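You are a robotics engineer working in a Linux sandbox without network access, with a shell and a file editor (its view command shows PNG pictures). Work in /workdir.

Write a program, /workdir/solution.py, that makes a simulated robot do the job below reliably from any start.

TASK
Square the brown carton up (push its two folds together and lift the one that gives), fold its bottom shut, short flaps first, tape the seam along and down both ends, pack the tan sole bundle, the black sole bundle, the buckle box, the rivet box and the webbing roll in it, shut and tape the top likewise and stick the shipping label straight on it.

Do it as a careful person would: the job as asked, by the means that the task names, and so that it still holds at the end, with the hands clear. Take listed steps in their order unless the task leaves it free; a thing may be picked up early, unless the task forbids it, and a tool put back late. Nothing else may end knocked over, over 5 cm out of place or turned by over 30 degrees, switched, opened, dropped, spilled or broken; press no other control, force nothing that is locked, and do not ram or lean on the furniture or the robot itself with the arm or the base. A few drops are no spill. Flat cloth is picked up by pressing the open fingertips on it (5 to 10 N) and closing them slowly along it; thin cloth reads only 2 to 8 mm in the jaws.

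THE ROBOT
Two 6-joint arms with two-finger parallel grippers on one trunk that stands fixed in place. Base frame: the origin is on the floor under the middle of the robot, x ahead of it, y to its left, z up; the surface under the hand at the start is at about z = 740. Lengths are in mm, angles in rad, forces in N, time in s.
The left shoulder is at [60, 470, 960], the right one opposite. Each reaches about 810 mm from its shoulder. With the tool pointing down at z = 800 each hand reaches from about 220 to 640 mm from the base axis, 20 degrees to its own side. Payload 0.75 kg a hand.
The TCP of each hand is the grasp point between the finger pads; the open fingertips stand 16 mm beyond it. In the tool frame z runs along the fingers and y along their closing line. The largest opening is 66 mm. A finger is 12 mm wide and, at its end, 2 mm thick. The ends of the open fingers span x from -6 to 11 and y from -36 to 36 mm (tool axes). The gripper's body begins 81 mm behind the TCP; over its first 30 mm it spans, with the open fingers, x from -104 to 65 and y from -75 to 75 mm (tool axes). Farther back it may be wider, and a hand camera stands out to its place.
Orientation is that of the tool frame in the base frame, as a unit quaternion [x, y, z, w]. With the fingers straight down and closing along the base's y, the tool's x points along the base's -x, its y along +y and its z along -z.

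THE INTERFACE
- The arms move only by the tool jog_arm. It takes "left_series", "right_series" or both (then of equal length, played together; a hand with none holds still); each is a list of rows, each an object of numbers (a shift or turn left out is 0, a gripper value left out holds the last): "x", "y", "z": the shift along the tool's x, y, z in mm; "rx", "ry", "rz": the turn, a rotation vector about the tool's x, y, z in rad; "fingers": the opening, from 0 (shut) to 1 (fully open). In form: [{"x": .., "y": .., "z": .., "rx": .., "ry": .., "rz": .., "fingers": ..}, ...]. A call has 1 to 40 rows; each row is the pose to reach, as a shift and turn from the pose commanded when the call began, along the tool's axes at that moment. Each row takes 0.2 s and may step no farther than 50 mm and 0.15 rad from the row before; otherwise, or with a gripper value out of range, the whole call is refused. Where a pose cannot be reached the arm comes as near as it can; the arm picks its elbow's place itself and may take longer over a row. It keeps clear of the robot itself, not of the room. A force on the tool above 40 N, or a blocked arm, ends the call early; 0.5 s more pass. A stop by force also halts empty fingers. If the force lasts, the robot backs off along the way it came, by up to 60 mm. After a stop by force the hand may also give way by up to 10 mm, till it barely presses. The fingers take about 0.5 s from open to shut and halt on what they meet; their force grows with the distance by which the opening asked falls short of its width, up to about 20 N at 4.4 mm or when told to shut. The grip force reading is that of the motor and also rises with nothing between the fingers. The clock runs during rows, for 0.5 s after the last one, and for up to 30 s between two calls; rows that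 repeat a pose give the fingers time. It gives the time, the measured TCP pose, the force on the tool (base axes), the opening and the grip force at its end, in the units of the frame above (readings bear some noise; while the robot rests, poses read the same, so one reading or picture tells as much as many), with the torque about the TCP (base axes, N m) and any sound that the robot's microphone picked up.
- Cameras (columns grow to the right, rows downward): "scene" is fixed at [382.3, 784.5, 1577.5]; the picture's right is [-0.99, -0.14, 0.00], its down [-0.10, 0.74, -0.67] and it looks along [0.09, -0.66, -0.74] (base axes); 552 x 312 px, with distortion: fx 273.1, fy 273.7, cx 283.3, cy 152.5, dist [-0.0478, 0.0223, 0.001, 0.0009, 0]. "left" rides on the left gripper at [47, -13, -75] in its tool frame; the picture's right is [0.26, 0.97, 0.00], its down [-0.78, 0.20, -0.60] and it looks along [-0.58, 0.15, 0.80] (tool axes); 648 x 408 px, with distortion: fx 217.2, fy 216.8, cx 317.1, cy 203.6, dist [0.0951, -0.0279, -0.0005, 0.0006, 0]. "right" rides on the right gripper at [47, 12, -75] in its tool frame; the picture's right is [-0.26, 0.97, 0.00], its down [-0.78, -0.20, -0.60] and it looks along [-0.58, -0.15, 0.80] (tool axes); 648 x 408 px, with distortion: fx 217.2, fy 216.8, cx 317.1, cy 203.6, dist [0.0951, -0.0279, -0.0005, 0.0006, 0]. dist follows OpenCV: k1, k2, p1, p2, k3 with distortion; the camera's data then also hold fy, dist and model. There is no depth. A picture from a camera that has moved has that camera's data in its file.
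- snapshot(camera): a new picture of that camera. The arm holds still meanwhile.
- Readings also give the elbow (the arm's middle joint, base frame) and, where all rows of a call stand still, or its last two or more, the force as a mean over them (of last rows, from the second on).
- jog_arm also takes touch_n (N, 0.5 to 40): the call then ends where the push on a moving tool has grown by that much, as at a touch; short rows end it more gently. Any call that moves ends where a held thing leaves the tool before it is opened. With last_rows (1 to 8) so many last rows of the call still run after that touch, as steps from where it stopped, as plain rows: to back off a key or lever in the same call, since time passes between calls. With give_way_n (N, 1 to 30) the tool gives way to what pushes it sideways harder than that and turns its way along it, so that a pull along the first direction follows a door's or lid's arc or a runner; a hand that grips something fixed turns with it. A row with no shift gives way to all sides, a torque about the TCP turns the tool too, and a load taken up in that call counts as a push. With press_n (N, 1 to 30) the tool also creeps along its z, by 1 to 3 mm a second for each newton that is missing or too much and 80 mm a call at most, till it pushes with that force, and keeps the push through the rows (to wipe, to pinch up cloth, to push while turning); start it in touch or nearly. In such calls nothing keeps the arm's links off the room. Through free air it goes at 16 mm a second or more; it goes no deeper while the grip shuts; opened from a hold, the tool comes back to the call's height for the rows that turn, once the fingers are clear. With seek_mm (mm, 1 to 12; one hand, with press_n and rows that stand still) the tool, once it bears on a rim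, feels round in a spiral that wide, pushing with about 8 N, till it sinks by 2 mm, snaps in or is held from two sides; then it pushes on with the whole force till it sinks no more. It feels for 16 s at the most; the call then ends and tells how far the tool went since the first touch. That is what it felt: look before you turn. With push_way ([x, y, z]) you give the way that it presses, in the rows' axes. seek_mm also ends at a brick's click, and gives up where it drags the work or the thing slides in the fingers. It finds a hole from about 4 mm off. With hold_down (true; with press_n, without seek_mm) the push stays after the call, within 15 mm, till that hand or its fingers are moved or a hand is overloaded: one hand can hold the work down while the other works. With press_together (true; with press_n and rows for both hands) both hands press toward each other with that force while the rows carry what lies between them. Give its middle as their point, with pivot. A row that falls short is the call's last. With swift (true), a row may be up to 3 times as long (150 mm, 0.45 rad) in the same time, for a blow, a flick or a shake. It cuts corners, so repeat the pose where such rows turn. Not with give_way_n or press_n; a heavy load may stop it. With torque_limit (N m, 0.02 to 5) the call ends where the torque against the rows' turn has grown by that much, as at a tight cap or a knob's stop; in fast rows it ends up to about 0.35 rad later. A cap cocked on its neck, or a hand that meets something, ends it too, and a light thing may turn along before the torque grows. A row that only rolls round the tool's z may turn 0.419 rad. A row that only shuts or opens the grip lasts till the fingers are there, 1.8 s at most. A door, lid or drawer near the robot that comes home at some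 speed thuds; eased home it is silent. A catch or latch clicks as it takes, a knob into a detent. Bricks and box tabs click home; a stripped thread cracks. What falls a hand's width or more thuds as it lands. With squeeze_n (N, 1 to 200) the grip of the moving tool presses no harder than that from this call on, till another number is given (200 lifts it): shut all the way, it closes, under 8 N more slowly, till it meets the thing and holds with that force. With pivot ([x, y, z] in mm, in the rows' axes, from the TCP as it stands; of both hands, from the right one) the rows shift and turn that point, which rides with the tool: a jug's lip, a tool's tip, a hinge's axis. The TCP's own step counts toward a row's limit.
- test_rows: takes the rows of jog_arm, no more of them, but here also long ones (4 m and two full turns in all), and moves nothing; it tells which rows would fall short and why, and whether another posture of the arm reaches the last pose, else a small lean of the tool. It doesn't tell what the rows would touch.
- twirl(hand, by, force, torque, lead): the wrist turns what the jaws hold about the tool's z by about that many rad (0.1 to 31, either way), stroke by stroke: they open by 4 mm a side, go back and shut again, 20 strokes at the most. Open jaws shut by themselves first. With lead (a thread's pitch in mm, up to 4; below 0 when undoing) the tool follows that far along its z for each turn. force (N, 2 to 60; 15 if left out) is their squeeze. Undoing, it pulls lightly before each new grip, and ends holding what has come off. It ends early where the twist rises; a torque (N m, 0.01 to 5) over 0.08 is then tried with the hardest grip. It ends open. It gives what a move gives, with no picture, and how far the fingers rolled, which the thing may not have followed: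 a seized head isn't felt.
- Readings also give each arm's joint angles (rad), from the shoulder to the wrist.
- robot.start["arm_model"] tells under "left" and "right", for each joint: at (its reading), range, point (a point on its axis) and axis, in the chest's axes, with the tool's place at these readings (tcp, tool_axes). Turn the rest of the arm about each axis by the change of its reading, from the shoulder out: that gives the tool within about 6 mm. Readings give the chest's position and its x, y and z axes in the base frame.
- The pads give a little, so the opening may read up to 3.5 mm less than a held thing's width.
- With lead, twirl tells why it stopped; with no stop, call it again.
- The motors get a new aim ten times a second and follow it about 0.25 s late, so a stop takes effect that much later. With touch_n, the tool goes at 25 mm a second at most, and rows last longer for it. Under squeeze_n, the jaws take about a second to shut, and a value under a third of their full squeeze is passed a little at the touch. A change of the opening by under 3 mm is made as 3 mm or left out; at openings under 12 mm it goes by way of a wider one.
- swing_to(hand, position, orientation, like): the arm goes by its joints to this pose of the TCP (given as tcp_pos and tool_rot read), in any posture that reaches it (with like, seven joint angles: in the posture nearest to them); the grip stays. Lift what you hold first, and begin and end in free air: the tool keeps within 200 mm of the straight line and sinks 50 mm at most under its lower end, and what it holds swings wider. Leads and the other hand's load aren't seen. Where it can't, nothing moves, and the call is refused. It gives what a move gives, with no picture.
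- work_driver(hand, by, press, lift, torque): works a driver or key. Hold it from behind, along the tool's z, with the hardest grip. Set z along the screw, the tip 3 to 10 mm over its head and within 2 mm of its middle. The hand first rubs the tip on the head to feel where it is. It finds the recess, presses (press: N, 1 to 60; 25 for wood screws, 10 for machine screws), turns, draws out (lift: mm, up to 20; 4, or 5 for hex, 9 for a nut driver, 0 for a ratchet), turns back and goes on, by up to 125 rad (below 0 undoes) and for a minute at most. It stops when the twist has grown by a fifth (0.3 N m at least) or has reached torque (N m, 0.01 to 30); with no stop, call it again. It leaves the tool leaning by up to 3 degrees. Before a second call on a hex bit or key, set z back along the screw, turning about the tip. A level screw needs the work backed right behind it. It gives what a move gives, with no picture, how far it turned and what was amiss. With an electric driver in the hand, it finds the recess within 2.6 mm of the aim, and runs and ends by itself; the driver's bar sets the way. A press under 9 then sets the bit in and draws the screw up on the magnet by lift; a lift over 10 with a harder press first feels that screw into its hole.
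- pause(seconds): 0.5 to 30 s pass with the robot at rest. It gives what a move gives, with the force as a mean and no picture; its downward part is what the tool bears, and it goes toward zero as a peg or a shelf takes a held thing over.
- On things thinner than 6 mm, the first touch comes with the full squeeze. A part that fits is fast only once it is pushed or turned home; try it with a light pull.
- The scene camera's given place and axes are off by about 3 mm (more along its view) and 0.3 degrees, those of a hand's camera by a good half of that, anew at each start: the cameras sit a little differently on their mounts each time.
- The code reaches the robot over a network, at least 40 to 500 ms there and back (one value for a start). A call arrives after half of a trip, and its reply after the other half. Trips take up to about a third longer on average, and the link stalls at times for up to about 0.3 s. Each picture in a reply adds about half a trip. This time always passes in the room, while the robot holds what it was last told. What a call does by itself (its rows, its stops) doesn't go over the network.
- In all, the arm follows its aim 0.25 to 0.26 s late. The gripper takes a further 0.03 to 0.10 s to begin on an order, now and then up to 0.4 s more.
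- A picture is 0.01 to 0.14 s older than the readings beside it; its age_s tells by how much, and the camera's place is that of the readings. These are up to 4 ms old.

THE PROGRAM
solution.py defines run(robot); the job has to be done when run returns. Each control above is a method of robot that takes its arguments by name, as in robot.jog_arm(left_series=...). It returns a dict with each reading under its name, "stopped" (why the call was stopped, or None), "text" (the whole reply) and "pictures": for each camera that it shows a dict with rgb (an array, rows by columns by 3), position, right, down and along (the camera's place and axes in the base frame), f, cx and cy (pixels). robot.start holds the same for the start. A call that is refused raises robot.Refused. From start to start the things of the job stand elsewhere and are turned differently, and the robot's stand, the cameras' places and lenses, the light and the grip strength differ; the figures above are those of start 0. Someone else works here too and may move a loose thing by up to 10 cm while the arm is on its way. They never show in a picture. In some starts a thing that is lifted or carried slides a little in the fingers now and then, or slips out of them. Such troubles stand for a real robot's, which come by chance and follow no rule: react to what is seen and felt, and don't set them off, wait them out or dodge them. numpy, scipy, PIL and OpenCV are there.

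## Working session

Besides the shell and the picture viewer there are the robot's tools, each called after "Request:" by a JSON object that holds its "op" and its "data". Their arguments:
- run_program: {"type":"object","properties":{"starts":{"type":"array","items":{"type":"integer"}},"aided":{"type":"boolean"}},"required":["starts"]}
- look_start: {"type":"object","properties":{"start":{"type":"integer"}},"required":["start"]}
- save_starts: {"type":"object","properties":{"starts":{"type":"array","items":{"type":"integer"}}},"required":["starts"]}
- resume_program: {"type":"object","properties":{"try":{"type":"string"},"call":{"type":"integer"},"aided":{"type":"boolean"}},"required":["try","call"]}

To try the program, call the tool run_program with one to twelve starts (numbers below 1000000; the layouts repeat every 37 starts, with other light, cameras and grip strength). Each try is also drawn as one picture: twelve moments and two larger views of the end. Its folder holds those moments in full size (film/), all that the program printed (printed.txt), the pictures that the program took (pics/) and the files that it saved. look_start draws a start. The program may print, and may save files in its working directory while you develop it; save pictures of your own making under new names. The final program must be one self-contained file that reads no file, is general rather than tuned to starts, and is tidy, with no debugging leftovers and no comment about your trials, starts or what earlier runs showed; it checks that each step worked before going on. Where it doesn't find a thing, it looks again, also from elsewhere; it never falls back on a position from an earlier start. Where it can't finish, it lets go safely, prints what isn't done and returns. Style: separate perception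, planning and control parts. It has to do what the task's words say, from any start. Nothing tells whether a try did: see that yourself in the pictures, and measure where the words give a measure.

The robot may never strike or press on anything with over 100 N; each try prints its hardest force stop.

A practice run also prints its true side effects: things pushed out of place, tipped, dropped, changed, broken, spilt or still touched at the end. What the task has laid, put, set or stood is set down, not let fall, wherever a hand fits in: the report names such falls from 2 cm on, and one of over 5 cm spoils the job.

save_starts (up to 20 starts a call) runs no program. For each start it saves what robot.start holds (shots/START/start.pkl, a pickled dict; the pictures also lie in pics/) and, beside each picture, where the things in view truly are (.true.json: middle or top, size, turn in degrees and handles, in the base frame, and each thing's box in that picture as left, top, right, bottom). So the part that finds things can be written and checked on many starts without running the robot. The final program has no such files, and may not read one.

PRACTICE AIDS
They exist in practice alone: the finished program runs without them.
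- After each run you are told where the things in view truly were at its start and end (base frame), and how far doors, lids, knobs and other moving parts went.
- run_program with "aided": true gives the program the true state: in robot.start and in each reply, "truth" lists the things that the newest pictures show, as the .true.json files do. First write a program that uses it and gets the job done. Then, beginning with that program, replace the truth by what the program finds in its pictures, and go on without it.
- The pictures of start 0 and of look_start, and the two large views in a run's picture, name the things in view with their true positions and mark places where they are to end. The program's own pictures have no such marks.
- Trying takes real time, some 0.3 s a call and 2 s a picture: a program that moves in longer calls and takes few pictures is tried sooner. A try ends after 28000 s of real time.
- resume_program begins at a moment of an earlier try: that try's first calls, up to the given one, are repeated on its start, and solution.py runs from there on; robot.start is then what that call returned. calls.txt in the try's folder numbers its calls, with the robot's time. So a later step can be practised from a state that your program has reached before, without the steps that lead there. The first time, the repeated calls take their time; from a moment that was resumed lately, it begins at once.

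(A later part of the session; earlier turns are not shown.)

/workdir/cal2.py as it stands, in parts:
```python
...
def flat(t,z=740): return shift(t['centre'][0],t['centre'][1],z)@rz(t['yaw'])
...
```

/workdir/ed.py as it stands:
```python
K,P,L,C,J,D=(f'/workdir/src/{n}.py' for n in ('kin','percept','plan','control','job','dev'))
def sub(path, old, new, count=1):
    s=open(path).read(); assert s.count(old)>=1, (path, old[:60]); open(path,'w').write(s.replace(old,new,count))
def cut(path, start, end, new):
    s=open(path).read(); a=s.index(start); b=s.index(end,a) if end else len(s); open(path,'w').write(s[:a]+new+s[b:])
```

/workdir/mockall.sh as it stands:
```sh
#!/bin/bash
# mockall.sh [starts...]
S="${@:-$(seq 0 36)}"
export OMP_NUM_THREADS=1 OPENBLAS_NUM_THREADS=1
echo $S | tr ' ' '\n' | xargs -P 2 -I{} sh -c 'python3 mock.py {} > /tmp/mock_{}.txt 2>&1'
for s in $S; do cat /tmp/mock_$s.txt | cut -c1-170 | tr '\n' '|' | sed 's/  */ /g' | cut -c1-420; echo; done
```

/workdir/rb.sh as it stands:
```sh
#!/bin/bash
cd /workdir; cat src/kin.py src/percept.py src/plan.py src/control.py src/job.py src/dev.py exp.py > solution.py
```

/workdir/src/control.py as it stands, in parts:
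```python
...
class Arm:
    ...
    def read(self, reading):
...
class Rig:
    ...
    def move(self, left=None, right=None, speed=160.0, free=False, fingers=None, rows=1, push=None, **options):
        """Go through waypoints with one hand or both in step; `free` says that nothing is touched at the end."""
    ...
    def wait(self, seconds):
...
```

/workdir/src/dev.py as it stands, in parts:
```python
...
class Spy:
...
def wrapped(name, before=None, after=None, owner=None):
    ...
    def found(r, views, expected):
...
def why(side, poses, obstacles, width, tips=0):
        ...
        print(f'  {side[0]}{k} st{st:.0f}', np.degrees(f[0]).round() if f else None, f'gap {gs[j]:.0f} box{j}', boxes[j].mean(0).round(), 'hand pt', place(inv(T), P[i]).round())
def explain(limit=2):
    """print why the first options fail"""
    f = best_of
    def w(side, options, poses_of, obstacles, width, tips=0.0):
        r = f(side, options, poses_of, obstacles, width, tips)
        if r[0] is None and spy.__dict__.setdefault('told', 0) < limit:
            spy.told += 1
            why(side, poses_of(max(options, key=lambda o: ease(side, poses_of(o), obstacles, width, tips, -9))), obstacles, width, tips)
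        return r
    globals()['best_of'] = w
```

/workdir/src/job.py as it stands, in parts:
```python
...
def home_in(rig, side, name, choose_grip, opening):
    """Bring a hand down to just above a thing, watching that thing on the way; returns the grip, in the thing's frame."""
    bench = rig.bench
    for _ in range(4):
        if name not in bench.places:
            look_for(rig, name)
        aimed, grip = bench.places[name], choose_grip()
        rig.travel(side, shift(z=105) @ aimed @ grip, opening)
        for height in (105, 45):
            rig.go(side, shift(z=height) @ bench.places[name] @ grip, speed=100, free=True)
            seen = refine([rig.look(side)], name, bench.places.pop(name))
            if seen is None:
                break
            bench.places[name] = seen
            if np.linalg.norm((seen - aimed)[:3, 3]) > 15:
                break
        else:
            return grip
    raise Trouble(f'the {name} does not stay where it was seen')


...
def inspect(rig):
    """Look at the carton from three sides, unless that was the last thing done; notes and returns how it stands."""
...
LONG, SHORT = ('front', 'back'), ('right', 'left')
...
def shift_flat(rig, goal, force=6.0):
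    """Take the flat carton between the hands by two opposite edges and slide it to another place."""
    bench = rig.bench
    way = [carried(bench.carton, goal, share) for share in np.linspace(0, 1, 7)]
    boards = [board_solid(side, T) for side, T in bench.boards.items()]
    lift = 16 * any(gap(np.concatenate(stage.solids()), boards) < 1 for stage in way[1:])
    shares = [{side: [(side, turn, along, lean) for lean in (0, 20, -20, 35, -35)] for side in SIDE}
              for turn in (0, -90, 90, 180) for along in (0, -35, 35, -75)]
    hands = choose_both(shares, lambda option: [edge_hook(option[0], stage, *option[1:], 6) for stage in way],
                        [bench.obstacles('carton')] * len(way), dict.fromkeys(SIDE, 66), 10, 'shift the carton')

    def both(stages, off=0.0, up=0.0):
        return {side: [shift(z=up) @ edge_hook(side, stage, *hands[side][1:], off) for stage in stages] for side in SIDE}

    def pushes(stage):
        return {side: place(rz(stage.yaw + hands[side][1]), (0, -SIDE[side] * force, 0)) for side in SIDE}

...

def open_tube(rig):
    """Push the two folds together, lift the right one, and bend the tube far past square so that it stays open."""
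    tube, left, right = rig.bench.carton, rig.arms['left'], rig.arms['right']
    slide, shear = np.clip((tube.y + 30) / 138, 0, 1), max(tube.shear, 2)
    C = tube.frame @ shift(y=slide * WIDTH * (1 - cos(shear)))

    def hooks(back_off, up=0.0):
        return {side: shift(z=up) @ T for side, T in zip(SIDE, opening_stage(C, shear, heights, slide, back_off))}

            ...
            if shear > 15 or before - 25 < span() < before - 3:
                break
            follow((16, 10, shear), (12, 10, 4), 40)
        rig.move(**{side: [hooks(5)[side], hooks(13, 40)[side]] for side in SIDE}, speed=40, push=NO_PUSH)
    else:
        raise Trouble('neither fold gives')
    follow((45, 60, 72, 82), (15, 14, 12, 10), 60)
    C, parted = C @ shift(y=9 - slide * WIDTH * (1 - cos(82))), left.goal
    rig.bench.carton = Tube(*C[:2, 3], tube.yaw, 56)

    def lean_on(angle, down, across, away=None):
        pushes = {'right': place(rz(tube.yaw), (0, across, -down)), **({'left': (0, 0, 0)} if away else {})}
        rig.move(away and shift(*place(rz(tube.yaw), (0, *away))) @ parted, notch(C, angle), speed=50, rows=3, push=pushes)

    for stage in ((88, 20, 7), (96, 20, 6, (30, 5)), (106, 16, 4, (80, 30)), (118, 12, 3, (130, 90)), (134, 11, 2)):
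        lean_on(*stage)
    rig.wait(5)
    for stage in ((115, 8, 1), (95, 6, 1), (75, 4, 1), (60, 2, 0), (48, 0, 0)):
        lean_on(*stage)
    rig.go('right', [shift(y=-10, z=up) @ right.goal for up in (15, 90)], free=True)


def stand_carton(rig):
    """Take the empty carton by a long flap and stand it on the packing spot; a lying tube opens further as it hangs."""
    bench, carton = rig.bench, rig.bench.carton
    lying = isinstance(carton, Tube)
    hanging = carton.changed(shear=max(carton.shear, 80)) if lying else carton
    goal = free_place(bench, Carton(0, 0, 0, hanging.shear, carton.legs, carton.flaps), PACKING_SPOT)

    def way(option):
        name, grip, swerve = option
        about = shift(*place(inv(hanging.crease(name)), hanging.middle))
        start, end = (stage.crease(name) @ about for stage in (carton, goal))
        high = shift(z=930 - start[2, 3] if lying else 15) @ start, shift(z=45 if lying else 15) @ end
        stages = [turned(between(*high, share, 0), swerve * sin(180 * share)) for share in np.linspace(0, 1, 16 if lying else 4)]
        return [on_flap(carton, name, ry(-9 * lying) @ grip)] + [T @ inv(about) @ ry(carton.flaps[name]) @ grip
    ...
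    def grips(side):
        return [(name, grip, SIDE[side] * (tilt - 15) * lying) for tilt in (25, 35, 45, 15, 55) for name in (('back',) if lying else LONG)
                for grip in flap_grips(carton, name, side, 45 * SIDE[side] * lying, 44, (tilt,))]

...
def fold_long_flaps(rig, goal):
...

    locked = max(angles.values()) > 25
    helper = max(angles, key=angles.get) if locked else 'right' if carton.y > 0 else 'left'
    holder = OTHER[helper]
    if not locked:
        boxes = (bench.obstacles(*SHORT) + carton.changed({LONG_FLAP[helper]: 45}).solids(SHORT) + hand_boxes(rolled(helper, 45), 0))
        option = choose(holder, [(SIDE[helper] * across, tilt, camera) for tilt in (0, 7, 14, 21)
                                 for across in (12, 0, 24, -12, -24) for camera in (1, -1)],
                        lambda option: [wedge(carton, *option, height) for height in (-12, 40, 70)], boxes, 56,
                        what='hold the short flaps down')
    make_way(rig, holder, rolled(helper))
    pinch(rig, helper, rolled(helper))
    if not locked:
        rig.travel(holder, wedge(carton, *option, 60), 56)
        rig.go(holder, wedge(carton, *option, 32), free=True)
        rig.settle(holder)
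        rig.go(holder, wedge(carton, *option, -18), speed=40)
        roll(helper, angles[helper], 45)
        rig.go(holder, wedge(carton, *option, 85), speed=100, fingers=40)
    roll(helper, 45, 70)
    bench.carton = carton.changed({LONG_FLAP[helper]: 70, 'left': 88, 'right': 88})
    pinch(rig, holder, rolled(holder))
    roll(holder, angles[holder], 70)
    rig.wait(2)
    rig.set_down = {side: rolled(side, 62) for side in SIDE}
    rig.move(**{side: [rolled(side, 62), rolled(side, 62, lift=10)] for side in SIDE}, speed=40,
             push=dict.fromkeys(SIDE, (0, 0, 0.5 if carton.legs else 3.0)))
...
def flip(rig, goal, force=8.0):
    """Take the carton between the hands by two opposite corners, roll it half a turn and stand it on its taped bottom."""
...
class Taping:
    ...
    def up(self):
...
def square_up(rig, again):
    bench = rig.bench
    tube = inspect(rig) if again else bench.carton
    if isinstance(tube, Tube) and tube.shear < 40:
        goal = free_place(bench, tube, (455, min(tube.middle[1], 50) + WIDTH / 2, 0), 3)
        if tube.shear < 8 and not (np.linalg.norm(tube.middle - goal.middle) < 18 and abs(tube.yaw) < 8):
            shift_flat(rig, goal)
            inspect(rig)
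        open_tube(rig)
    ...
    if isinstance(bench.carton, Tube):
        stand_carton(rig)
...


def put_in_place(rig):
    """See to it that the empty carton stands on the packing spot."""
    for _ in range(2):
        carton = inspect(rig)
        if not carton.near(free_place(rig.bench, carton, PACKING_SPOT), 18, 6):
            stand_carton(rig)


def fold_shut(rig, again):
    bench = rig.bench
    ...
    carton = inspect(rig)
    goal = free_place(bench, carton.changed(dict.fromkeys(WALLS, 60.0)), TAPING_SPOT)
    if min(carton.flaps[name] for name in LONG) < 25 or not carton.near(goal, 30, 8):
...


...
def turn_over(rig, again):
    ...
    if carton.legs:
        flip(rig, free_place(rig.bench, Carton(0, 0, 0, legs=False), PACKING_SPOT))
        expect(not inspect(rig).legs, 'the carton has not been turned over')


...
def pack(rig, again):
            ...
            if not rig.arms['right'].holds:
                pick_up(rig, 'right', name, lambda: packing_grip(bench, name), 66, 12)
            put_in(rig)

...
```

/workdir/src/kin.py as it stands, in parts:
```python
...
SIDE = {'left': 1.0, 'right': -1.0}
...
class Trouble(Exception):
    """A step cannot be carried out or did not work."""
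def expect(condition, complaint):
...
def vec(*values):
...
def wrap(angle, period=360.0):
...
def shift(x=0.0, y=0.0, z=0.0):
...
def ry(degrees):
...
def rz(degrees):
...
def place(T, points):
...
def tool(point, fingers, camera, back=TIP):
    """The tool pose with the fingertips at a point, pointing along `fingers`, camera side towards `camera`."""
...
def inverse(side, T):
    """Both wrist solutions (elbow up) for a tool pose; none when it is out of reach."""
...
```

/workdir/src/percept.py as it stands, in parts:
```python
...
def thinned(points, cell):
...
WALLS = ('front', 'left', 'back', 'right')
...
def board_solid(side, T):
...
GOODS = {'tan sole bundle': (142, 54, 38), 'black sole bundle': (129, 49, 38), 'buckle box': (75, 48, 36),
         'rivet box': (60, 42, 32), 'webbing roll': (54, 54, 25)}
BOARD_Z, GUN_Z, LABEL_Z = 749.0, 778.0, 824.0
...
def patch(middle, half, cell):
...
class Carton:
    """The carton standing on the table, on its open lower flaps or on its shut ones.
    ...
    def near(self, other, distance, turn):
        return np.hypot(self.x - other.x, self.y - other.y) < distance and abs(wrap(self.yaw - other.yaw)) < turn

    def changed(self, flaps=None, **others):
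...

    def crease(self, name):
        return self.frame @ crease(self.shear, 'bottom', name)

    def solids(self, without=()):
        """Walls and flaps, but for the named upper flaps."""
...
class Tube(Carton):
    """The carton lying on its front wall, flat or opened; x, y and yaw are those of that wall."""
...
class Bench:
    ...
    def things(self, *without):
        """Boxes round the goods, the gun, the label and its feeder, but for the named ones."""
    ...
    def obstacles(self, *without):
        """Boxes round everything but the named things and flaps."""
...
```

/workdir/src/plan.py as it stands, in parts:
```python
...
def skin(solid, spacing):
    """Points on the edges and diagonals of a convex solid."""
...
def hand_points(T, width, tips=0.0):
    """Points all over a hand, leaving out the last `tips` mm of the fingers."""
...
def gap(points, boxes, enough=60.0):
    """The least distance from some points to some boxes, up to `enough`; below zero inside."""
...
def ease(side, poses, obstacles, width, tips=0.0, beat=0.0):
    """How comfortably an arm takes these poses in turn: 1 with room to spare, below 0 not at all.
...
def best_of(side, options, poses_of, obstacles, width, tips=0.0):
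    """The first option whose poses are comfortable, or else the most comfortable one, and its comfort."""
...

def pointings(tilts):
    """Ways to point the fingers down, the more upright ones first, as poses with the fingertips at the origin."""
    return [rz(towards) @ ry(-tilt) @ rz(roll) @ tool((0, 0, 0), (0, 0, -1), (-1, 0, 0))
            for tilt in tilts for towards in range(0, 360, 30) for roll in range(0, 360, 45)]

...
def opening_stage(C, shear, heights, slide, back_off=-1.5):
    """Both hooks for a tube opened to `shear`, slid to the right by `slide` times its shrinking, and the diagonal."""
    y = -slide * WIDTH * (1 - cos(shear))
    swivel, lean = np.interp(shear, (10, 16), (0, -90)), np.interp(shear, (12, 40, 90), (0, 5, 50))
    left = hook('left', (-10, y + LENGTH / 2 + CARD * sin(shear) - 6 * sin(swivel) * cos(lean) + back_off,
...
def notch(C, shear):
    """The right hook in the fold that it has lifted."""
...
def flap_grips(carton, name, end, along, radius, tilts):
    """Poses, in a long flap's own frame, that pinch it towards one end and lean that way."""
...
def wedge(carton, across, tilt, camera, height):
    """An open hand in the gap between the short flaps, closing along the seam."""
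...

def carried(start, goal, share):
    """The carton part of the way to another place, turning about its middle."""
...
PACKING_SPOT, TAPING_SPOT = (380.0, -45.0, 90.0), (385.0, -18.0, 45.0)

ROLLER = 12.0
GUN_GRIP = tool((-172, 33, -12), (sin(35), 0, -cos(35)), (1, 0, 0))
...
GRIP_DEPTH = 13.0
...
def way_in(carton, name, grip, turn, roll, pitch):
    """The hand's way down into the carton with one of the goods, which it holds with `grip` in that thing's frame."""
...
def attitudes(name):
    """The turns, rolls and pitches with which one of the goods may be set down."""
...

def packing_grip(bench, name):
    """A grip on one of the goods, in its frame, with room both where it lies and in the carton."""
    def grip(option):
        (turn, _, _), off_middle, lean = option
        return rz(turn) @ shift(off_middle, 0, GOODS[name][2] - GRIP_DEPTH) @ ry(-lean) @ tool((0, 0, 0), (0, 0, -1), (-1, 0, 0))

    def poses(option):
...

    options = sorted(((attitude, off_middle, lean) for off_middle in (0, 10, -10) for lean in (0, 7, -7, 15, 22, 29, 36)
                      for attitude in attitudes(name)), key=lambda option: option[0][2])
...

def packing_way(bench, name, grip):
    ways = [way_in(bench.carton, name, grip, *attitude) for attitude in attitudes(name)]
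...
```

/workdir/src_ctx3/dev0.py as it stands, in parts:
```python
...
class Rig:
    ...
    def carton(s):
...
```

```bash
cd /workdir && python3 - <<'E'
from ed import *
sub(P,"""    def crease(self, name):
        return self.frame""","""    def placed(self, x, y, yaw):
        \"\"\"The same carton with its middle at another place.\"\"\"
        swung = self.changed(x=0, y=0, yaw=yaw)
        return swung.changed(x=x - swung.middle[0], y=y - swung.middle[1])

    def crease(self, name):
        return self.frame""")
sub(P,"return np.hypot(self.x - other.x, self.y - other.y) < distance and","return np.linalg.norm((self.middle - other.middle)[:2]) < distance and")
cut(L,"def carried(","ROLLER = 12.0",'''def carried(start, goal, share, sideways=None):
    """The carton part of the way to another place, turning about its middle; the way along y may have its own share."""
    x, y, _ = start.middle + vec(share, share if sideways is None else sideways, 0) * (goal.middle - start.middle)
    return start.placed(x, y, start.yaw + share * wrap(goal.yaw - start.yaw))


def free_place(bench, carton, spot, room=8.0):
    """The carton as near to a spot (x, y, yaw) as the table's edge and the other things allow."""
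    others = [board_solid(side, T) for side, T in bench.boards.items()] + bench.things(*bench.packed)
    shape = np.concatenate([skin(plate, 25.0) for plate in carton.placed(0, 0, spot[2]).solids()])
    shape = thinned(shape[shape[:, 2] < LABEL_Z], 10.0)
    for x, y in sorted(patch(spot, 130, 5.0).reshape(-1, 2), key=lambda place: np.hypot(*(place - spot[:2]))):
        if x > bench.edge[0, 3] + (110 if isinstance(carton, Tube) else 66) and gap(shape + (x, y, 0), others) > room:
            return carton.placed(x, y, spot[2])
    raise Trouble('there is no room for the carton on the table')


def hook_room(bench, flat):
    """How much room the things on the boards leave for the hooks at both folds of the flat carton."""
    hooks = opening_stage(flat.frame, flat.shear, (2, 8.5), 0, 0)[:2]
    return min(gap(hand_points(T, 66), bench.things()) for T in hooks)


def opening_place(bench, flat):
    """Where the flat carton is to be shifted next on its way to a place where it can be opened and taken up."""
    if abs(flat.yaw) > 25:
        return free_place(bench, flat, (400, flat.middle[1], np.sign(flat.yaw) * max(12, abs(flat.yaw) - 60)), 2)
    middle = np.mean([T[1, 3] for T in bench.boards.values()])
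    return max((free_place(bench, flat, (455, middle + aside, 0), 2) for aside in range(-45, 20, 8)),
               key=lambda there: min(hook_room(bench, there), 16) - abs(there.middle[1] - flat.middle[1]) / 50)


def folding_place(bench, carton):
    """A place with the seam across the robot, which leaves room for a hand above each of the goods."""
    goods = [T[1, 3] + 200 for name, T in bench.places.items() if name in GOODS and not carton.legs]
    return free_place(bench, carton, (380, min(max([-45] + goods), 55), 90))


def taping_place(bench, carton):
    return free_place(bench, carton.changed(dict.fromkeys(WALLS, 60.0)), (385, -18, 45))


''')
sub(L,"""        (turn, _, _), off_middle, lean = option
        return rz(turn) @ shift(off_middle, 0, GOODS[name][2] - GRIP_DEPTH) @ ry(-lean) @ tool((0, 0, 0), (0, 0, -1), (-1, 0, 0))
""","""        (turn, _, _), off_middle, lean, _ = option
        return rz(turn) @ shift(off_middle, 0, GOODS[name][2] - GRIP_DEPTH) @ ry(-lean) @ tool((0, 0, 0), (0, 0, -1), (-1, 0, 0))
""".replace(", lean, _ =",", lean ="))
sub(L,"for off_middle in (0, 10, -10)","for off_middle in (0, 10, -10)")
sub(J,"    way = [carried(bench.carton, goal, share) for share in np.linspace(0, 1, 7)]","    way = [carried(bench.carton, goal, share, min(1, 6 * share)) for share in (0, 0.08, 0.17, 0.33, 0.5, 0.67, 0.83, 1)]")
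sub(J,"for along in (0, -35, 35, -75)]","for along in ((0,) if lift else (0, -35, 35, -75, -110))]")
sub(J,"*option[1:], 6) for stage in way]","*option[1:]) for stage in way]")
sub(J,"goal = free_place(bench, Carton(0, 0, 0, hanging.shear, carton.legs, carton.flaps), PACKING_SPOT)","goal = folding_place(bench, Carton(0, 0, 0, hanging.shear, carton.legs, carton.flaps))")
sub(J,"""                for grip in flap_grips(carton, name, side, 45 * SIDE[side] * lying, 44, (tilt,))]""","""                for along in ((45, 20) if lying else (0,)) for grip in flap_grips(carton, name, side, along * SIDE[side], 44, (tilt,))]""")
sub(J,"for height in (-12, 40, 70)], boxes","for height in (-12, 40, 85)], boxes")
cut(J,"""        goal = free_place(bench, tube, (455""","        open_tube(rig)","""        for _ in range(4):
            goal = opening_place(bench, tube)
            if tube.shear > 8 or tube.near(goal, 18, 8) and hook_room(bench, tube) > min(5, hook_room(bench, goal) - 4):
                break
            shift_flat(rig, goal)
            tube = inspect(rig)
""")
sub(J,"carton.near(free_place(rig.bench, carton, PACKING_SPOT), 18, 6)","carton.near(folding_place(rig.bench, carton), 14, 6)")
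sub(J,"goal = free_place(bench, carton.changed(dict.fromkeys(WALLS, 60.0)), TAPING_SPOT)","goal = taping_place(bench, carton)")
sub(J,"flip(rig, free_place(rig.bench, Carton(0, 0, 0, legs=False), PACKING_SPOT))","flip(rig, folding_place(rig.bench, Carton(0, 0, 0, legs=False)))")
E
./rb.sh; time ./mockall.sh 4 6 7 9 10 11 14 16 18 19 23 28 31 33 34| grep -v '^$'
```

```text
[4] 431 finished| calls 433 sim 1070s cpu 19s|
[6] 451 finished| calls 453 sim 1106s cpu 19s|
[7] 97 Trouble: the left hand has no room to hold the short flaps down|101 GAVE UP folding the bottom shut| calls 103 sim 235s cpu 4s|
[9] 431 finished| calls 433 sim 1078s cpu 19s|
[10] 432 finished| calls 434 sim 1068s cpu 19s|
[11] 431 finished| calls 433 sim 1067s cpu 18s|
[14] 43 Trouble: the right arm cannot reach [445. 42. 925.]|47 GAVE UP squaring the carton up| calls 49 sim 89s cpu 2s|
[16] 222 Trouble: the right hand has no room to pack the black sole bundle|226 GAVE UP packing the goods| calls 228 sim 544s cpu 9s|
[18] 97 Trouble: the right hand has no room to hold the short flaps down|101 GAVE UP folding the bottom shut| calls 103 sim 239s cpu 4s|
[19] 5 Trouble: the hands have no room to shift the carton|9 GAVE UP squaring the carton up| calls 11 sim 19s cpu 1s|
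[23] 431 finished| calls 433 sim 1076s cpu 19s|
[28] 204 Trouble: the right hand has no room to pack the black sole bundle|208 GAVE UP packing the goods| calls 210 sim 519s cpu 10s|
[31] 433 finished| calls 435 sim 1075s cpu 19s|
[33] 431 finished| calls 433 sim 1068s cpu 19s|
[34] 433 finished| calls 435 sim 1069s cpu 19s|
real	1m47.743s
user	3m23.114s
sys	0m0.647s
```

```bash
cd /workdir && python3 - <<'E'
from ed import *
cut(D,"def explain(",None,'''def explain():
    """print why the options of the last failed choice fail"""
    f = best_of; fails = []
    def w(side, options, poses_of, obstacles, width, tips=0.0):
        r = f(side, options, poses_of, obstacles, width, tips)
        if r[0] is None:
            o = max(options, key=lambda o: ease(side, poses_of(o), obstacles, width, tips, -9))
            fails.append((spy.n, ease(side, poses_of(o), obstacles, width, tips, -9), str(o)[:60].replace('\\n', ''), side, poses_of(o), obstacles, width, tips))
        return r
    globals()['best_of'] = w
    def tell_why(*a):
        for side in SIDE:
            last = [x for x in fails if x[0] == fails[-1][0] and x[3] == side]
            if last: x = max(last, key=lambda x: x[1]); print(' option', x[2]); why(*x[3:])
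    wrapped('recover', tell_why)
''')
E
./rb.sh; (python3 mock.py -w 7 16 19 > /tmp/a.txt &  python3 mock.py -w 18 28 > /tmp/b.txt; wait); cat /tmp/a.txt /tmp/b.txt | cut -c1-140 | grep -v "GAVE\|calls"; python3 mock.py -v 14 | tail -9 | cut -c1-200
```

```text
[7] 97 Trouble: the left hand has no room to hold the short flaps down
 option (12.0, 21, -1)
  l0 st536 [  63.   35.   67.  -20.   70. -111.] gap -1 box17 [298.  13. 961.] hand pt [-34. -30. -92.]
  l1 st553 [  63.   33.   59.  -19.   78. -114.] gap -1 box27 [327.  13. 949.] hand pt [-8. 35. -3.]
  l2 st571 [  63.   34.   50.  -19.   86. -117.] gap 27 box27 [327.  13. 949.] hand pt [-6. 30. 16.]
[16] 222 Trouble: the right hand has no room to pack the black sole bundle
 option ((0, -13, 0), 0, 29)
  r0 st542 [ 67.  51.  64. -34.  68.  77.] gap -1 box16 [272.  37. 873.] hand pt [  62.  -28. -125.]
  r1 st555 [ 67.  50.  58. -33.  74.  74.] gap 1 box16 [272.  37. 873.] hand pt [ 66.  35. -72.]
  r2 st570 [ 67.  45.  51. -32.  85.  67.] gap 39 box22 [380. -75. 879.] hand pt [ 14. -34.   2.]
  r3 st362 [ 28.  26. 118. -46.  12.  61.] gap 28 box4 [ 544. -255.  744.] hand pt [13. 33.  5.]
  r4 st366 [ 28.  18. 117. -28.  19.  43.] gap 60 box0 [700.   0. 690.] hand pt [-16.  28. -72.]
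[19] 5 Trouble: the hands have no room to shift the carton
 option ('left', 90, 0, 20)
  l0 st499 [ 70.  46.  80.  -6.  32. 166.] gap -7 box1 [-108.    0.  419.] hand pt [-11.  76. -89.]
  l1 st502 [ 69.  46.  79.  -6.  32. 165.] gap -2 box1 [-108.    0.  419.] hand pt [-25.  76. -96.]
  l2 st506 [ 69.  47.  78.  -5.  33. 163.] gap 6 box1 [-108.    0.  419.] hand pt [-25.  76. -96.]
  l3 st511 [ 67.  48.  76.  -4.  33. 161.] gap 11 box0 [600.   0. 690.] hand pt [-8. 38.  5.]
  l4 st517 [ 66.  49.  74.  -3.  35. 159.] gap 11 box0 [600.   0. 690.] hand pt [-8. 38.  5.]
  l5 st524 [ 64.  50.  72.  -2.  36. 157.] gap 11 box0 [600.   0. 690.] hand pt [-8. 38.  5.]
  l6 st530 [ 63.  51.  69.  -2.  37. 156.] gap 11 box0 [600.   0. 690.] hand pt [-8. 38.  5.]
  l7 st537 [ 62.  53.  66.  -1.  38. 154.] gap 11 box0 [600.   0. 690.] hand pt [-8. 38.  5.]
 option ('right', 0, 0, -20)
  r0 st303 [ 40.  21. 131. -37.   8.  76.] gap 6 box10 [ 345. -328.  768.] hand pt [ 21. -56. -38.]
  r1 st308 [ 40.  21. 130. -33.   8.  70.] gap 5 box10 [ 345. -328.  768.] hand pt [ 21. -56. -38.]
  r2 st314 [ 38.  22. 129. -28.   8.  64.] gap 3 box10 [ 345. -328.  768.] hand pt [ 21. -56. -38.]
  r3 st325 [ 37.  23. 126. -20.   9.  55.] gap 2 box10 [ 345. -328.  768.] hand pt [ 19. -54. -36.]
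  r4 st337 [ 35.  24. 124. -14.  10.  47.] gap 1 box10 [ 345. -328.  768.] hand pt [ 19. -54. -36.]
  r5 st350 [ 34.  26. 121.  -9.  11.  41.] gap -1 box10 [ 345. -328.  768.] hand pt [ 17. -53. -32.]
  r6 st362 [ 33.  27. 118.  -5.  13.  36.] gap -2 box10 [ 345. -328.  768.] hand pt [ 20. -53. -31.]
  r7 st375 [ 31.  28. 115.  -3.  14.  32.] gap 3 box10 [ 345. -328.  768.] hand pt [ 24. -52. -37.]
[18] 97 Trouble: the right hand has no room to hold the short flaps down
 option (24.0, 21, 1)
  r0 st557 [ 61.  40.  57. -19.  73.  65.] gap -2 box17 [338.   3. 961.] hand pt [ 25. -76. -80.]
  r1 st573 [ 61.  39.  49. -19.  82.  62.] gap 13 box17 [338.   3. 961.] hand pt [ 26.  28. -47.]
  r2 st591 [ 61.  41.  37. -18.  91.  59.] gap 38 box17 [338.   3. 961.] hand pt [ 18.  38. -12.]
[28] 204 Trouble: the right hand has no room to pack the black sole bundle
 option ((0, -13, 0), 0, 29)
  r0 st547 [ 67.  52.  62. -34.  69.  77.] gap -1 box16 [272.  43. 873.] hand pt [  62.  -28. -125.]
  r1 st561 [ 67.  51.  56. -33.  75.  73.] gap 1 box16 [272.  43. 873.] hand pt [ 66.  35. -72.]
  r2 st575 [ 67.  47.  48. -32.  86.  66.] gap 39 box22 [380. -69. 879.] hand pt [ 14. -34.   2.]
  r3 st332 [ 36.  22. 125. -63.  16.  90.] gap 28 box4 [ 494. -242.  744.] hand pt [13. 33.  5.]
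  r4 st336 [ 36.  14. 124. -42.  22.  67.] gap 60 box0 [650.   0. 690.] hand pt [-16.  28. -72.]
   5   10s  0.0m > shift_flat T 455,213 h0.0 sh2 
   5   10s  0.0m    chose {'left': ('left', 0, -110, 0), 'right': ('right', 0, -110, -20)}
  24   41s  0.0m > open_tube
  43   75s  0.0m TROUBLE the right arm cannot reach [445.  42. 925.] ['square_up', 'open_tube', 'lean_on', 'move', 'play', 'postures']
43 Trouble: the right arm cannot reach [445.  42. 925.]
  43   75s  0.0m > recover
  47   81s  0.0m GAVE UP squaring the carton up
  49   89s  0.0m end
     calls 49 sim 89s cpu 2s
```

```bash
cd /workdir && python3 - <<'E'
from ed import *
cut(L,"def carried(","def free_place(",'''def carried(start, goal, share, sideways=None):
    """The carton part of the way to another place, turning about its middle; the way along y may have its own share."""
    x, y, _ = start.middle + vec(share, share if sideways is None else sideways, 0) * (goal.middle - start.middle)
    return start.placed(x, y, start.yaw + share * wrap(goal.yaw - start.yaw))


def sliding_way(start, goal):
    """Stages of the flat carton that keep it away from the goods on its right for as long as possible."""
    early = goal.middle[1] > start.middle[1]
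    return [carried(start, goal, share, np.clip(6 * share - (0 if early else 5), 0, 1))
            for share in (0, 0.08, 0.17, 0.33, 0.5, 0.67, 0.83, 0.92, 1)]


''')
cut(L,"def folding_place(","def taping_place(",'''def folding_place(bench, carton):
    return free_place(bench, carton, (380, -45, 90))


''')
cut(L,"def packing_grip(","def packing_way(",'''def packing_grip(bench, name, carton):
    """A grip on one of the goods, in its frame, with room both where it lies and in the carton, and its comfort."""
    def poses(option):
        attitude, grip = option
        take = bench.places[name] @ grip
        return [*way_in(carton, name, grip, *attitude)[2::-1], take, shift(z=50) @ take]

    options = [(attitude, rz(attitude[0]) @ shift(off_middle, 0, GOODS[name][2] - GRIP_DEPTH) @ ry(-lean) @ DOWN)
               for off_middle in (0, 10, -10) for lean in (0, 7, -7, 15, 22, 29, 36) for attitude in attitudes(name)]
    option, comfort = best_of('right', sorted(options, key=lambda option: option[0][2]), poses,
                              bench.obstacles(name, 'carton') + carton.solids(), GOODS[name][1] + 8, 8)
    return option and option[1], comfort


def packing_place(bench):
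    """A place for the carton at which both soles can be taken up beside it and set down in it."""
    splayed = Carton(0, 0, 0, legs=False, flaps={'front': -41, 'back': -41})
    best, most = folding_place(bench, splayed), 0.0
    for spot in [(x, y, yaw) for yaw in (90, 102) for x in (380, 355, 330) for y in range(-45, 60, 15)]:
        there = free_place(bench, splayed, spot) if np.allclose(spot, (380, -45, 90)) else splayed.placed(*spot)
        if most < 0.45 and has_room(bench, there):
            comfort = min([packing_grip(bench, name, there)[1] for name in bench.places if 'sole' in name], default=1)
            best, most = max((best, most), (there, comfort), key=lambda found: found[1])
    return best


''')
cut(L,"def free_place(","def hook_room(",'''def footprint(carton):
    """Points on the carton's lower part."""
    shape = np.concatenate([skin(plate, 25.0) for plate in carton.solids()])
    return thinned(shape[shape[:, 2] < LABEL_Z], 10.0)


def free_places(bench, carton, spot, room=8.0):
    """The carton at the places round a spot (x, y, yaw) that the table's edge and the other things leave, nearest first."""
    others = [board_solid(side, T) for side, T in bench.boards.items()] + bench.things(*bench.packed)
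    shape = footprint(carton.placed(0, 0, spot[2]))
    for x, y in sorted(patch(spot, 130, 5.0).reshape(-1, 2), key=lambda place: np.hypot(*(place - spot[:2]))):
        if x > bench.edge[0, 3] + (110 if isinstance(carton, Tube) else 66) and gap(shape + (x, y, 0), others) > room:
            yield carton.placed(x, y, spot[2])


def free_place(bench, carton, spot, room=8.0):
    there = next(free_places(bench, carton, spot, room), None)
    expect(there is not None, 'there is no room for the carton on the table')
    return there


''')
s=open(L).read()
a=s.index("def footprint("); b=s.index("def hook_room(")
s=s[:a]+'''def free_place(bench, carton, spot, room=8.0):
    """The carton as near to a spot (x, y, yaw) as the table's edge and the other things allow."""
    others = [board_solid(side, T) for side, T in bench.boards.items()] + bench.things(*bench.packed)
    shape = np.concatenate([skin(plate, 25.0) for plate in carton.placed(0, 0, spot[2]).solids()])
    shape = thinned(shape[shape[:, 2] < LABEL_Z], 10.0)
    for x, y in sorted(patch(spot, 130, 5.0).reshape(-1, 2), key=lambda place: np.hypot(*(place - spot[:2]))):
        if x > bench.edge[0, 3] + (110 if isinstance(carton, Tube) else 66) and gap(shape + (x, y, 0), others) > room:
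            return carton.placed(x, y, spot[2])
    raise Trouble('there is no room for the carton on the table')


'''+s[b:]
a=s.index("    best, most = folding_place(bench, splayed)"); b=s.index("def packing_way(")
s=s[:a]+'''    best, most = folding_place(bench, splayed), 0.0
    for x, yaw in ((380, 90), (355, 90), (330, 90), (355, 102), (330, 102)):
        nearest = free_place(bench, splayed, (x, -45, yaw))
        for there in (nearest.changed(y=nearest.y + aside) for aside in (0, 12, 24, 36) if most < 0.4):
            comfort = min([packing_grip(bench, name, there)[1] for name in bench.places if 'sole' in name], default=1)
            best, most = max((best, most), (there, comfort), key=lambda found: found[1])
    return best.changed(dict.fromkeys(WALLS, 0.0))


'''+s[b:]
s=s.replace("def pointings(tilts):","DOWN = tool((0, 0, 0), (0, 0, -1), (-1, 0, 0))\n\n\ndef pointings(tilts):").replace("rz(roll) @ tool((0, 0, 0), (0, 0, -1), (-1, 0, 0))\n","rz(roll) @ DOWN\n")
open(L,'w').write(s)
sub(J,"    way = [carried(bench.carton, goal, share, min(1, 6 * share)) for share in (0, 0.08, 0.17, 0.33, 0.5, 0.67, 0.83, 1)]","    way = sliding_way(bench.carton, goal)")
sub(J,"for height in (-12, 40, 85)], boxes","for height in (-12, 40, 70)], boxes")
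sub(J,"wedge(carton, *option, 85)","wedge(carton, *option, 70)")
sub(J,"""(118, 12, 3, (130, 90)), (134, 11, 2)):
        lean_on(*stage)
    rig.wait(5)
    for stage in ((115, 8, 1), (95, 6, 1), (75, 4, 1), (60, 2, 0), (48, 0, 0)):
        lean_on(*stage)
""","""(118, 12, 3, (130, 90)), (134, 11, 2)):
        lean_on(*stage)
    rig.wait(5)
    for stage in ((115, 8, 1), (95, 6, 1), (75, 4, 1), (60, 2, 0), (48, 0, 0)):
        lean_on(*stage)
""")
sub(J,"rig.move(away and shift(*place(rz(tube.yaw), (0, *away))) @ parted, notch(C, angle), speed=50, rows=3, push=pushes)","rig.move(away and shift(*place(rz(tube.yaw), (0, *away))) @ parted, notch(C, min(angle, farthest)), speed=50, rows=3, push=pushes)")
sub(J,"""    rig.bench.carton = Tube(*C[:2, 3], tube.yaw, 56)
""","""    farthest = max([96] + [angle for angle in range(96, 135, 2) if inverse('right', shift(12, 12) @ notch(C, angle))])
    rig.bench.carton = Tube(*C[:2, 3], tube.yaw, 56)
""")
sub(J,"def stand_carton(rig):","def stand_carton(rig, spot):")
sub(J,"stand it on the packing spot;","stand it where another one stands;")
sub(J,"    goal = folding_place(bench, Carton(0, 0, 0, hanging.shear, carton.legs, carton.flaps))","    goal = spot.changed(carton.flaps, shear=hanging.shear)")
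sub(J,"        stand_carton(rig)\n        expect(not isinstance","        stand_carton(rig, folding_place(bench, Carton(0, 0, 0, 80)))\n        expect(not isinstance")
cut(J,"def put_in_place(","def fold_shut(",'''def put_in_place(rig, spot):
    """See to it that the empty carton stands at a place."""
    for _ in range(2):
        if not inspect(rig).near(spot, 12, 6):
            stand_carton(rig, spot)


''')
sub(J,"        put_in_place(rig)\n    for name in SHORT","        put_in_place(rig, folding_place(bench, bench.carton))\n    for name in SHORT")
sub(J,"flip(rig, folding_place(rig.bench, Carton(0, 0, 0, legs=False)))","flip(rig, packing_place(rig.bench))")
sub(J,"    put_in_place(rig)\n    if max","    put_in_place(rig, packing_place(rig.bench))\n    if max")
sub(J,"lambda: packing_grip(bench, name), 66, 12)","lambda: packing_grip(bench, name, bench.carton)[0], 66, 12)")
sub(J,"""        aimed, grip = bench.places[name], choose_grip()
""","""        aimed, grip = bench.places[name], choose_grip()
        expect(grip is not None, f'the hand has no room to take the {name}')
""")
E
./rb.sh; time ./mockall.sh 7 14 16 18 19 28 | grep -v '^$'
```

```text
[7] 185 Trouble: the hands have no room to turn the carton over|189 GAVE UP turning the carton over| calls 191 sim 450s cpu 10s|
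[14] 144 Trouble: the right arm cannot reach [ 434. 101. 1008.]|152 GAVE UP taping the bottom| calls 154 sim 355s cpu 8s|
[16] 192 Trouble: the right arm cannot reach [ 324. -121. 951.]|196 GAVE UP turning the carton over| calls 198 sim 473s cpu 9s|
[18] 324 Trouble: the left hand has no room to fold its long flap|328 GAVE UP shutting the top| calls 330 sim 781s cpu 17s|
[19] 435 finished| calls 437 sim 1076s cpu 19s|
[28] 166 Trouble: the hands have no room to turn the carton over|170 GAVE UP turning the carton over| calls 172 sim 424s cpu 9s|
real	0m37.619s
user	1m13.690s
sys	0m0.306s
```

```bash
cd /workdir && (python3 mock.py -w -v 7 16 > /tmp/a.txt &  python3 mock.py -w -v 18 28 > /tmp/b.txt; wait); cat /tmp/a.txt /tmp/b.txt | cut -c1-170 | grep -A16 "> flip\|^ *3[0-9][0-9].*> fold_long" | grep -v "GAVE\|calls\|recover\|end$\|pick_up\|put_in\|== \|bend"
```

```text
 185  438s  0.2m > flip U 330,31 h90.0 sh90 f0 l0 b0 r0
 185  438s  0.2m TROUBLE the hands have no room to turn the carton over ['turn_over', 'flip', 'choose_both']
185 Trouble: the hands have no room to turn the carton over
 option ((0, -13, 0), array([[-1. ,  0. ,  0.3, -4.1],       [ 0. ,
  r0 st563 [ 62.  54.  55. -20.  77.  66.] gap -0 box16 [272.  31. 873.] hand pt [ 66.  35. -72.]
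  r1 st577 [ 62.  54.  47. -19.  84.  64.] gap 20 box22 [380. -81. 879.] hand pt [ 25. -76. -80.]
  r2 st594 [ 62.  52.  34. -19.  98.  59.] gap 40 box22 [380. -81. 879.] hand pt [ 13. -33.   5.]
  r3 st322 [ 40.  18. 127. -22.  25.  57.] gap 25 box6 [ 364. -173.  768.] hand pt [ 16.  40. -13.]
  r4 st329 [ 40.  10. 125. -16.  34.  51.] gap 53 box6 [ 364. -173.  768.] hand pt [13. 33.  5.]
   5   10s  0.0m > shift_flat T 455,158 h0.0 sh2 
   5   10s  0.0m    chose {'left': ('left', 0, -110, 0), 'right': ('right', 0, -110, -20)}
--
 185  438s  0.2m > flip U 370,11 h90.0 sh90 f0 l0 b0 r0
 185  438s  0.2m    chose {'left': ('left', 1, -1, (15, -40), 0), 'right': ('right', 1, -1, (35, -40), -8)}
 192  458s  0.2m TROUBLE the right arm cannot reach [ 324. -121.  951.] ['turn_over', 'flip', 'move', 'play', 'postures']
192 Trouble: the right arm cannot reach [ 324. -121.  951.]
 option ('right', -1, 1, (15, -40), -8)
  r0 st262 [ 28.  26. 140. 131.  65.  11.] gap 9 box22 [441. -78. 870.] hand pt [11. 33. 16.]
  r1 st260 [ 28.   8. 141. 124.  55.  26.] gap 9 box22 [441. -78. 948.] hand pt [11. 33. 16.]
  r2 st250 [ 29.  21. 143. 137.  77. -19.] gap 60 box0 [700.   0. 690.] hand pt [-16.  33. -72.]
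  r3 st278 [ 27.  32. 137. 130.  91. -52.] gap 40 box7 [ 482. -280.  768.] hand pt [-105.  -30. -109.]
  r4 st308 [ 23.  34. 130. 117.  91. -78.] gap 55 box6 [ 471. -191.  768.] hand pt [-25. -76. -80.]
  r5 st312 [ 23.  25. 129. 108.  77. -97.] gap 60 box0 [700.   0. 690.] hand pt [-16.  33. -72.]
  r6 st293 [  31.    9.  133.  104.   51. -108.] gap 60 box0 [700.   0. 690.] hand pt [-16.  33. -72.]
  r7 st295 [ 52.  -4. 133.  81.   7. -86.] gap 10 box22 [288.   8. 922.] hand pt [-6. 35. 16.]
  r8 st273 [  52.   20.  138.  165.   28. -173.] gap 10 box22 [288.   8. 792.] hand pt [-6. 35. 16.]
--
 185  441s  0.2m > flip U 420,2 h102.0 sh90 f0 l0 b0 r0
 185  441s  0.2m    chose {'left': ('left', 1, -1, (35, -40), 8), 'right': ('right', 1, -1, (15, -40), 0)}
--
 324  769s  0.4m > fold_long_flaps U 420,-18 h45.0 sh88 f60 l60 b60 r60
 324  769s  0.4m TROUBLE the left hand has no room to fold its long flap ['fold_shut', 'fold_long_flaps', 'choose']
324 Trouble: the left hand has no room to fold its long flap
 option [[  0.    1.    0.    0. ] [  0.6  -0.    0.8 -89.1] [  0.
  l0 st432 [ 22.  24. 100.  71.  48.  78.] gap 60 box0 [750.  -0. 690.] hand pt [-16.  15. -72.]
  l1 st452 [27. 31. 95. 75. 43. 78.] gap 60 box0 [750.  -0. 690.] hand pt [-16.  15. -72.]
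  l2 st371 [ 38.  24. 116. 140.  26. -12.] gap 60 box0 [750.  -0. 690.] hand pt [-16.  15. -72.]
  l3 st339 [  46.   34.  123. -178.   56.  -74.] gap 53 box10 [407.  62. 766.] hand pt [-10.  26.  -9.]
  l4 st392 [ 34.  35. 111. 137.  47. -43.] gap 49 box14 [440.   6. 796.] hand pt [-6. 17. 16.]
  l5 st469 [ 29.  44.  90. 104.  54. -20.] gap 46 box14 [440.   6. 796.] hand pt [ 9. 18. 13.]
  l6 st556 [28. 59. 58. 82. 70. -1.] gap 49 box10 [407.  62. 766.] hand pt [  8.  76. -80.]
  l7 st577 [25. 59. 46. 68. 78. 27.] gap 60 box0 [750.  -0. 690.] hand pt [-16.  15. -72.]
--
 166  412s  0.2m > flip U 330,31 h90.0 sh90 f0 l0 b0 r0
 166  412s  0.2m TROUBLE the hands have no room to turn the carton over ['turn_over', 'flip', 'choose_both']
166 Trouble: the hands have no room to turn the carton over
 option ((0, 16, 0), array([[-1.,  0.,  0., 10.],       [ 0.,  1., 
  r0 st581 [55. 58. 44. 10. 65. 52.] gap 4 box20 [488.  12. 873.] hand pt [-105.  -30.  -92.]
  r1 st575 [55. 53. 48. 10. 67. 52.] gap 31 box20 [488.  12. 873.] hand pt [-105.  -30.  -92.]
  r2 st593 [55. 51. 34.  9. 81. 54.] gap 42 box18 [380. 124. 879.] hand pt [-8. 36.  5.]
  r3 st481 [39. 38. 86.  0. 56. 33.] gap -0 box22 [ 380. -100.  879.] hand pt [-25.  68. -82.]
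  r4 st487 [39. 33. 84.  0. 63. 33.] gap 1 box22 [ 380. -100.  879.] hand pt [ 25.  76. -80.]
```

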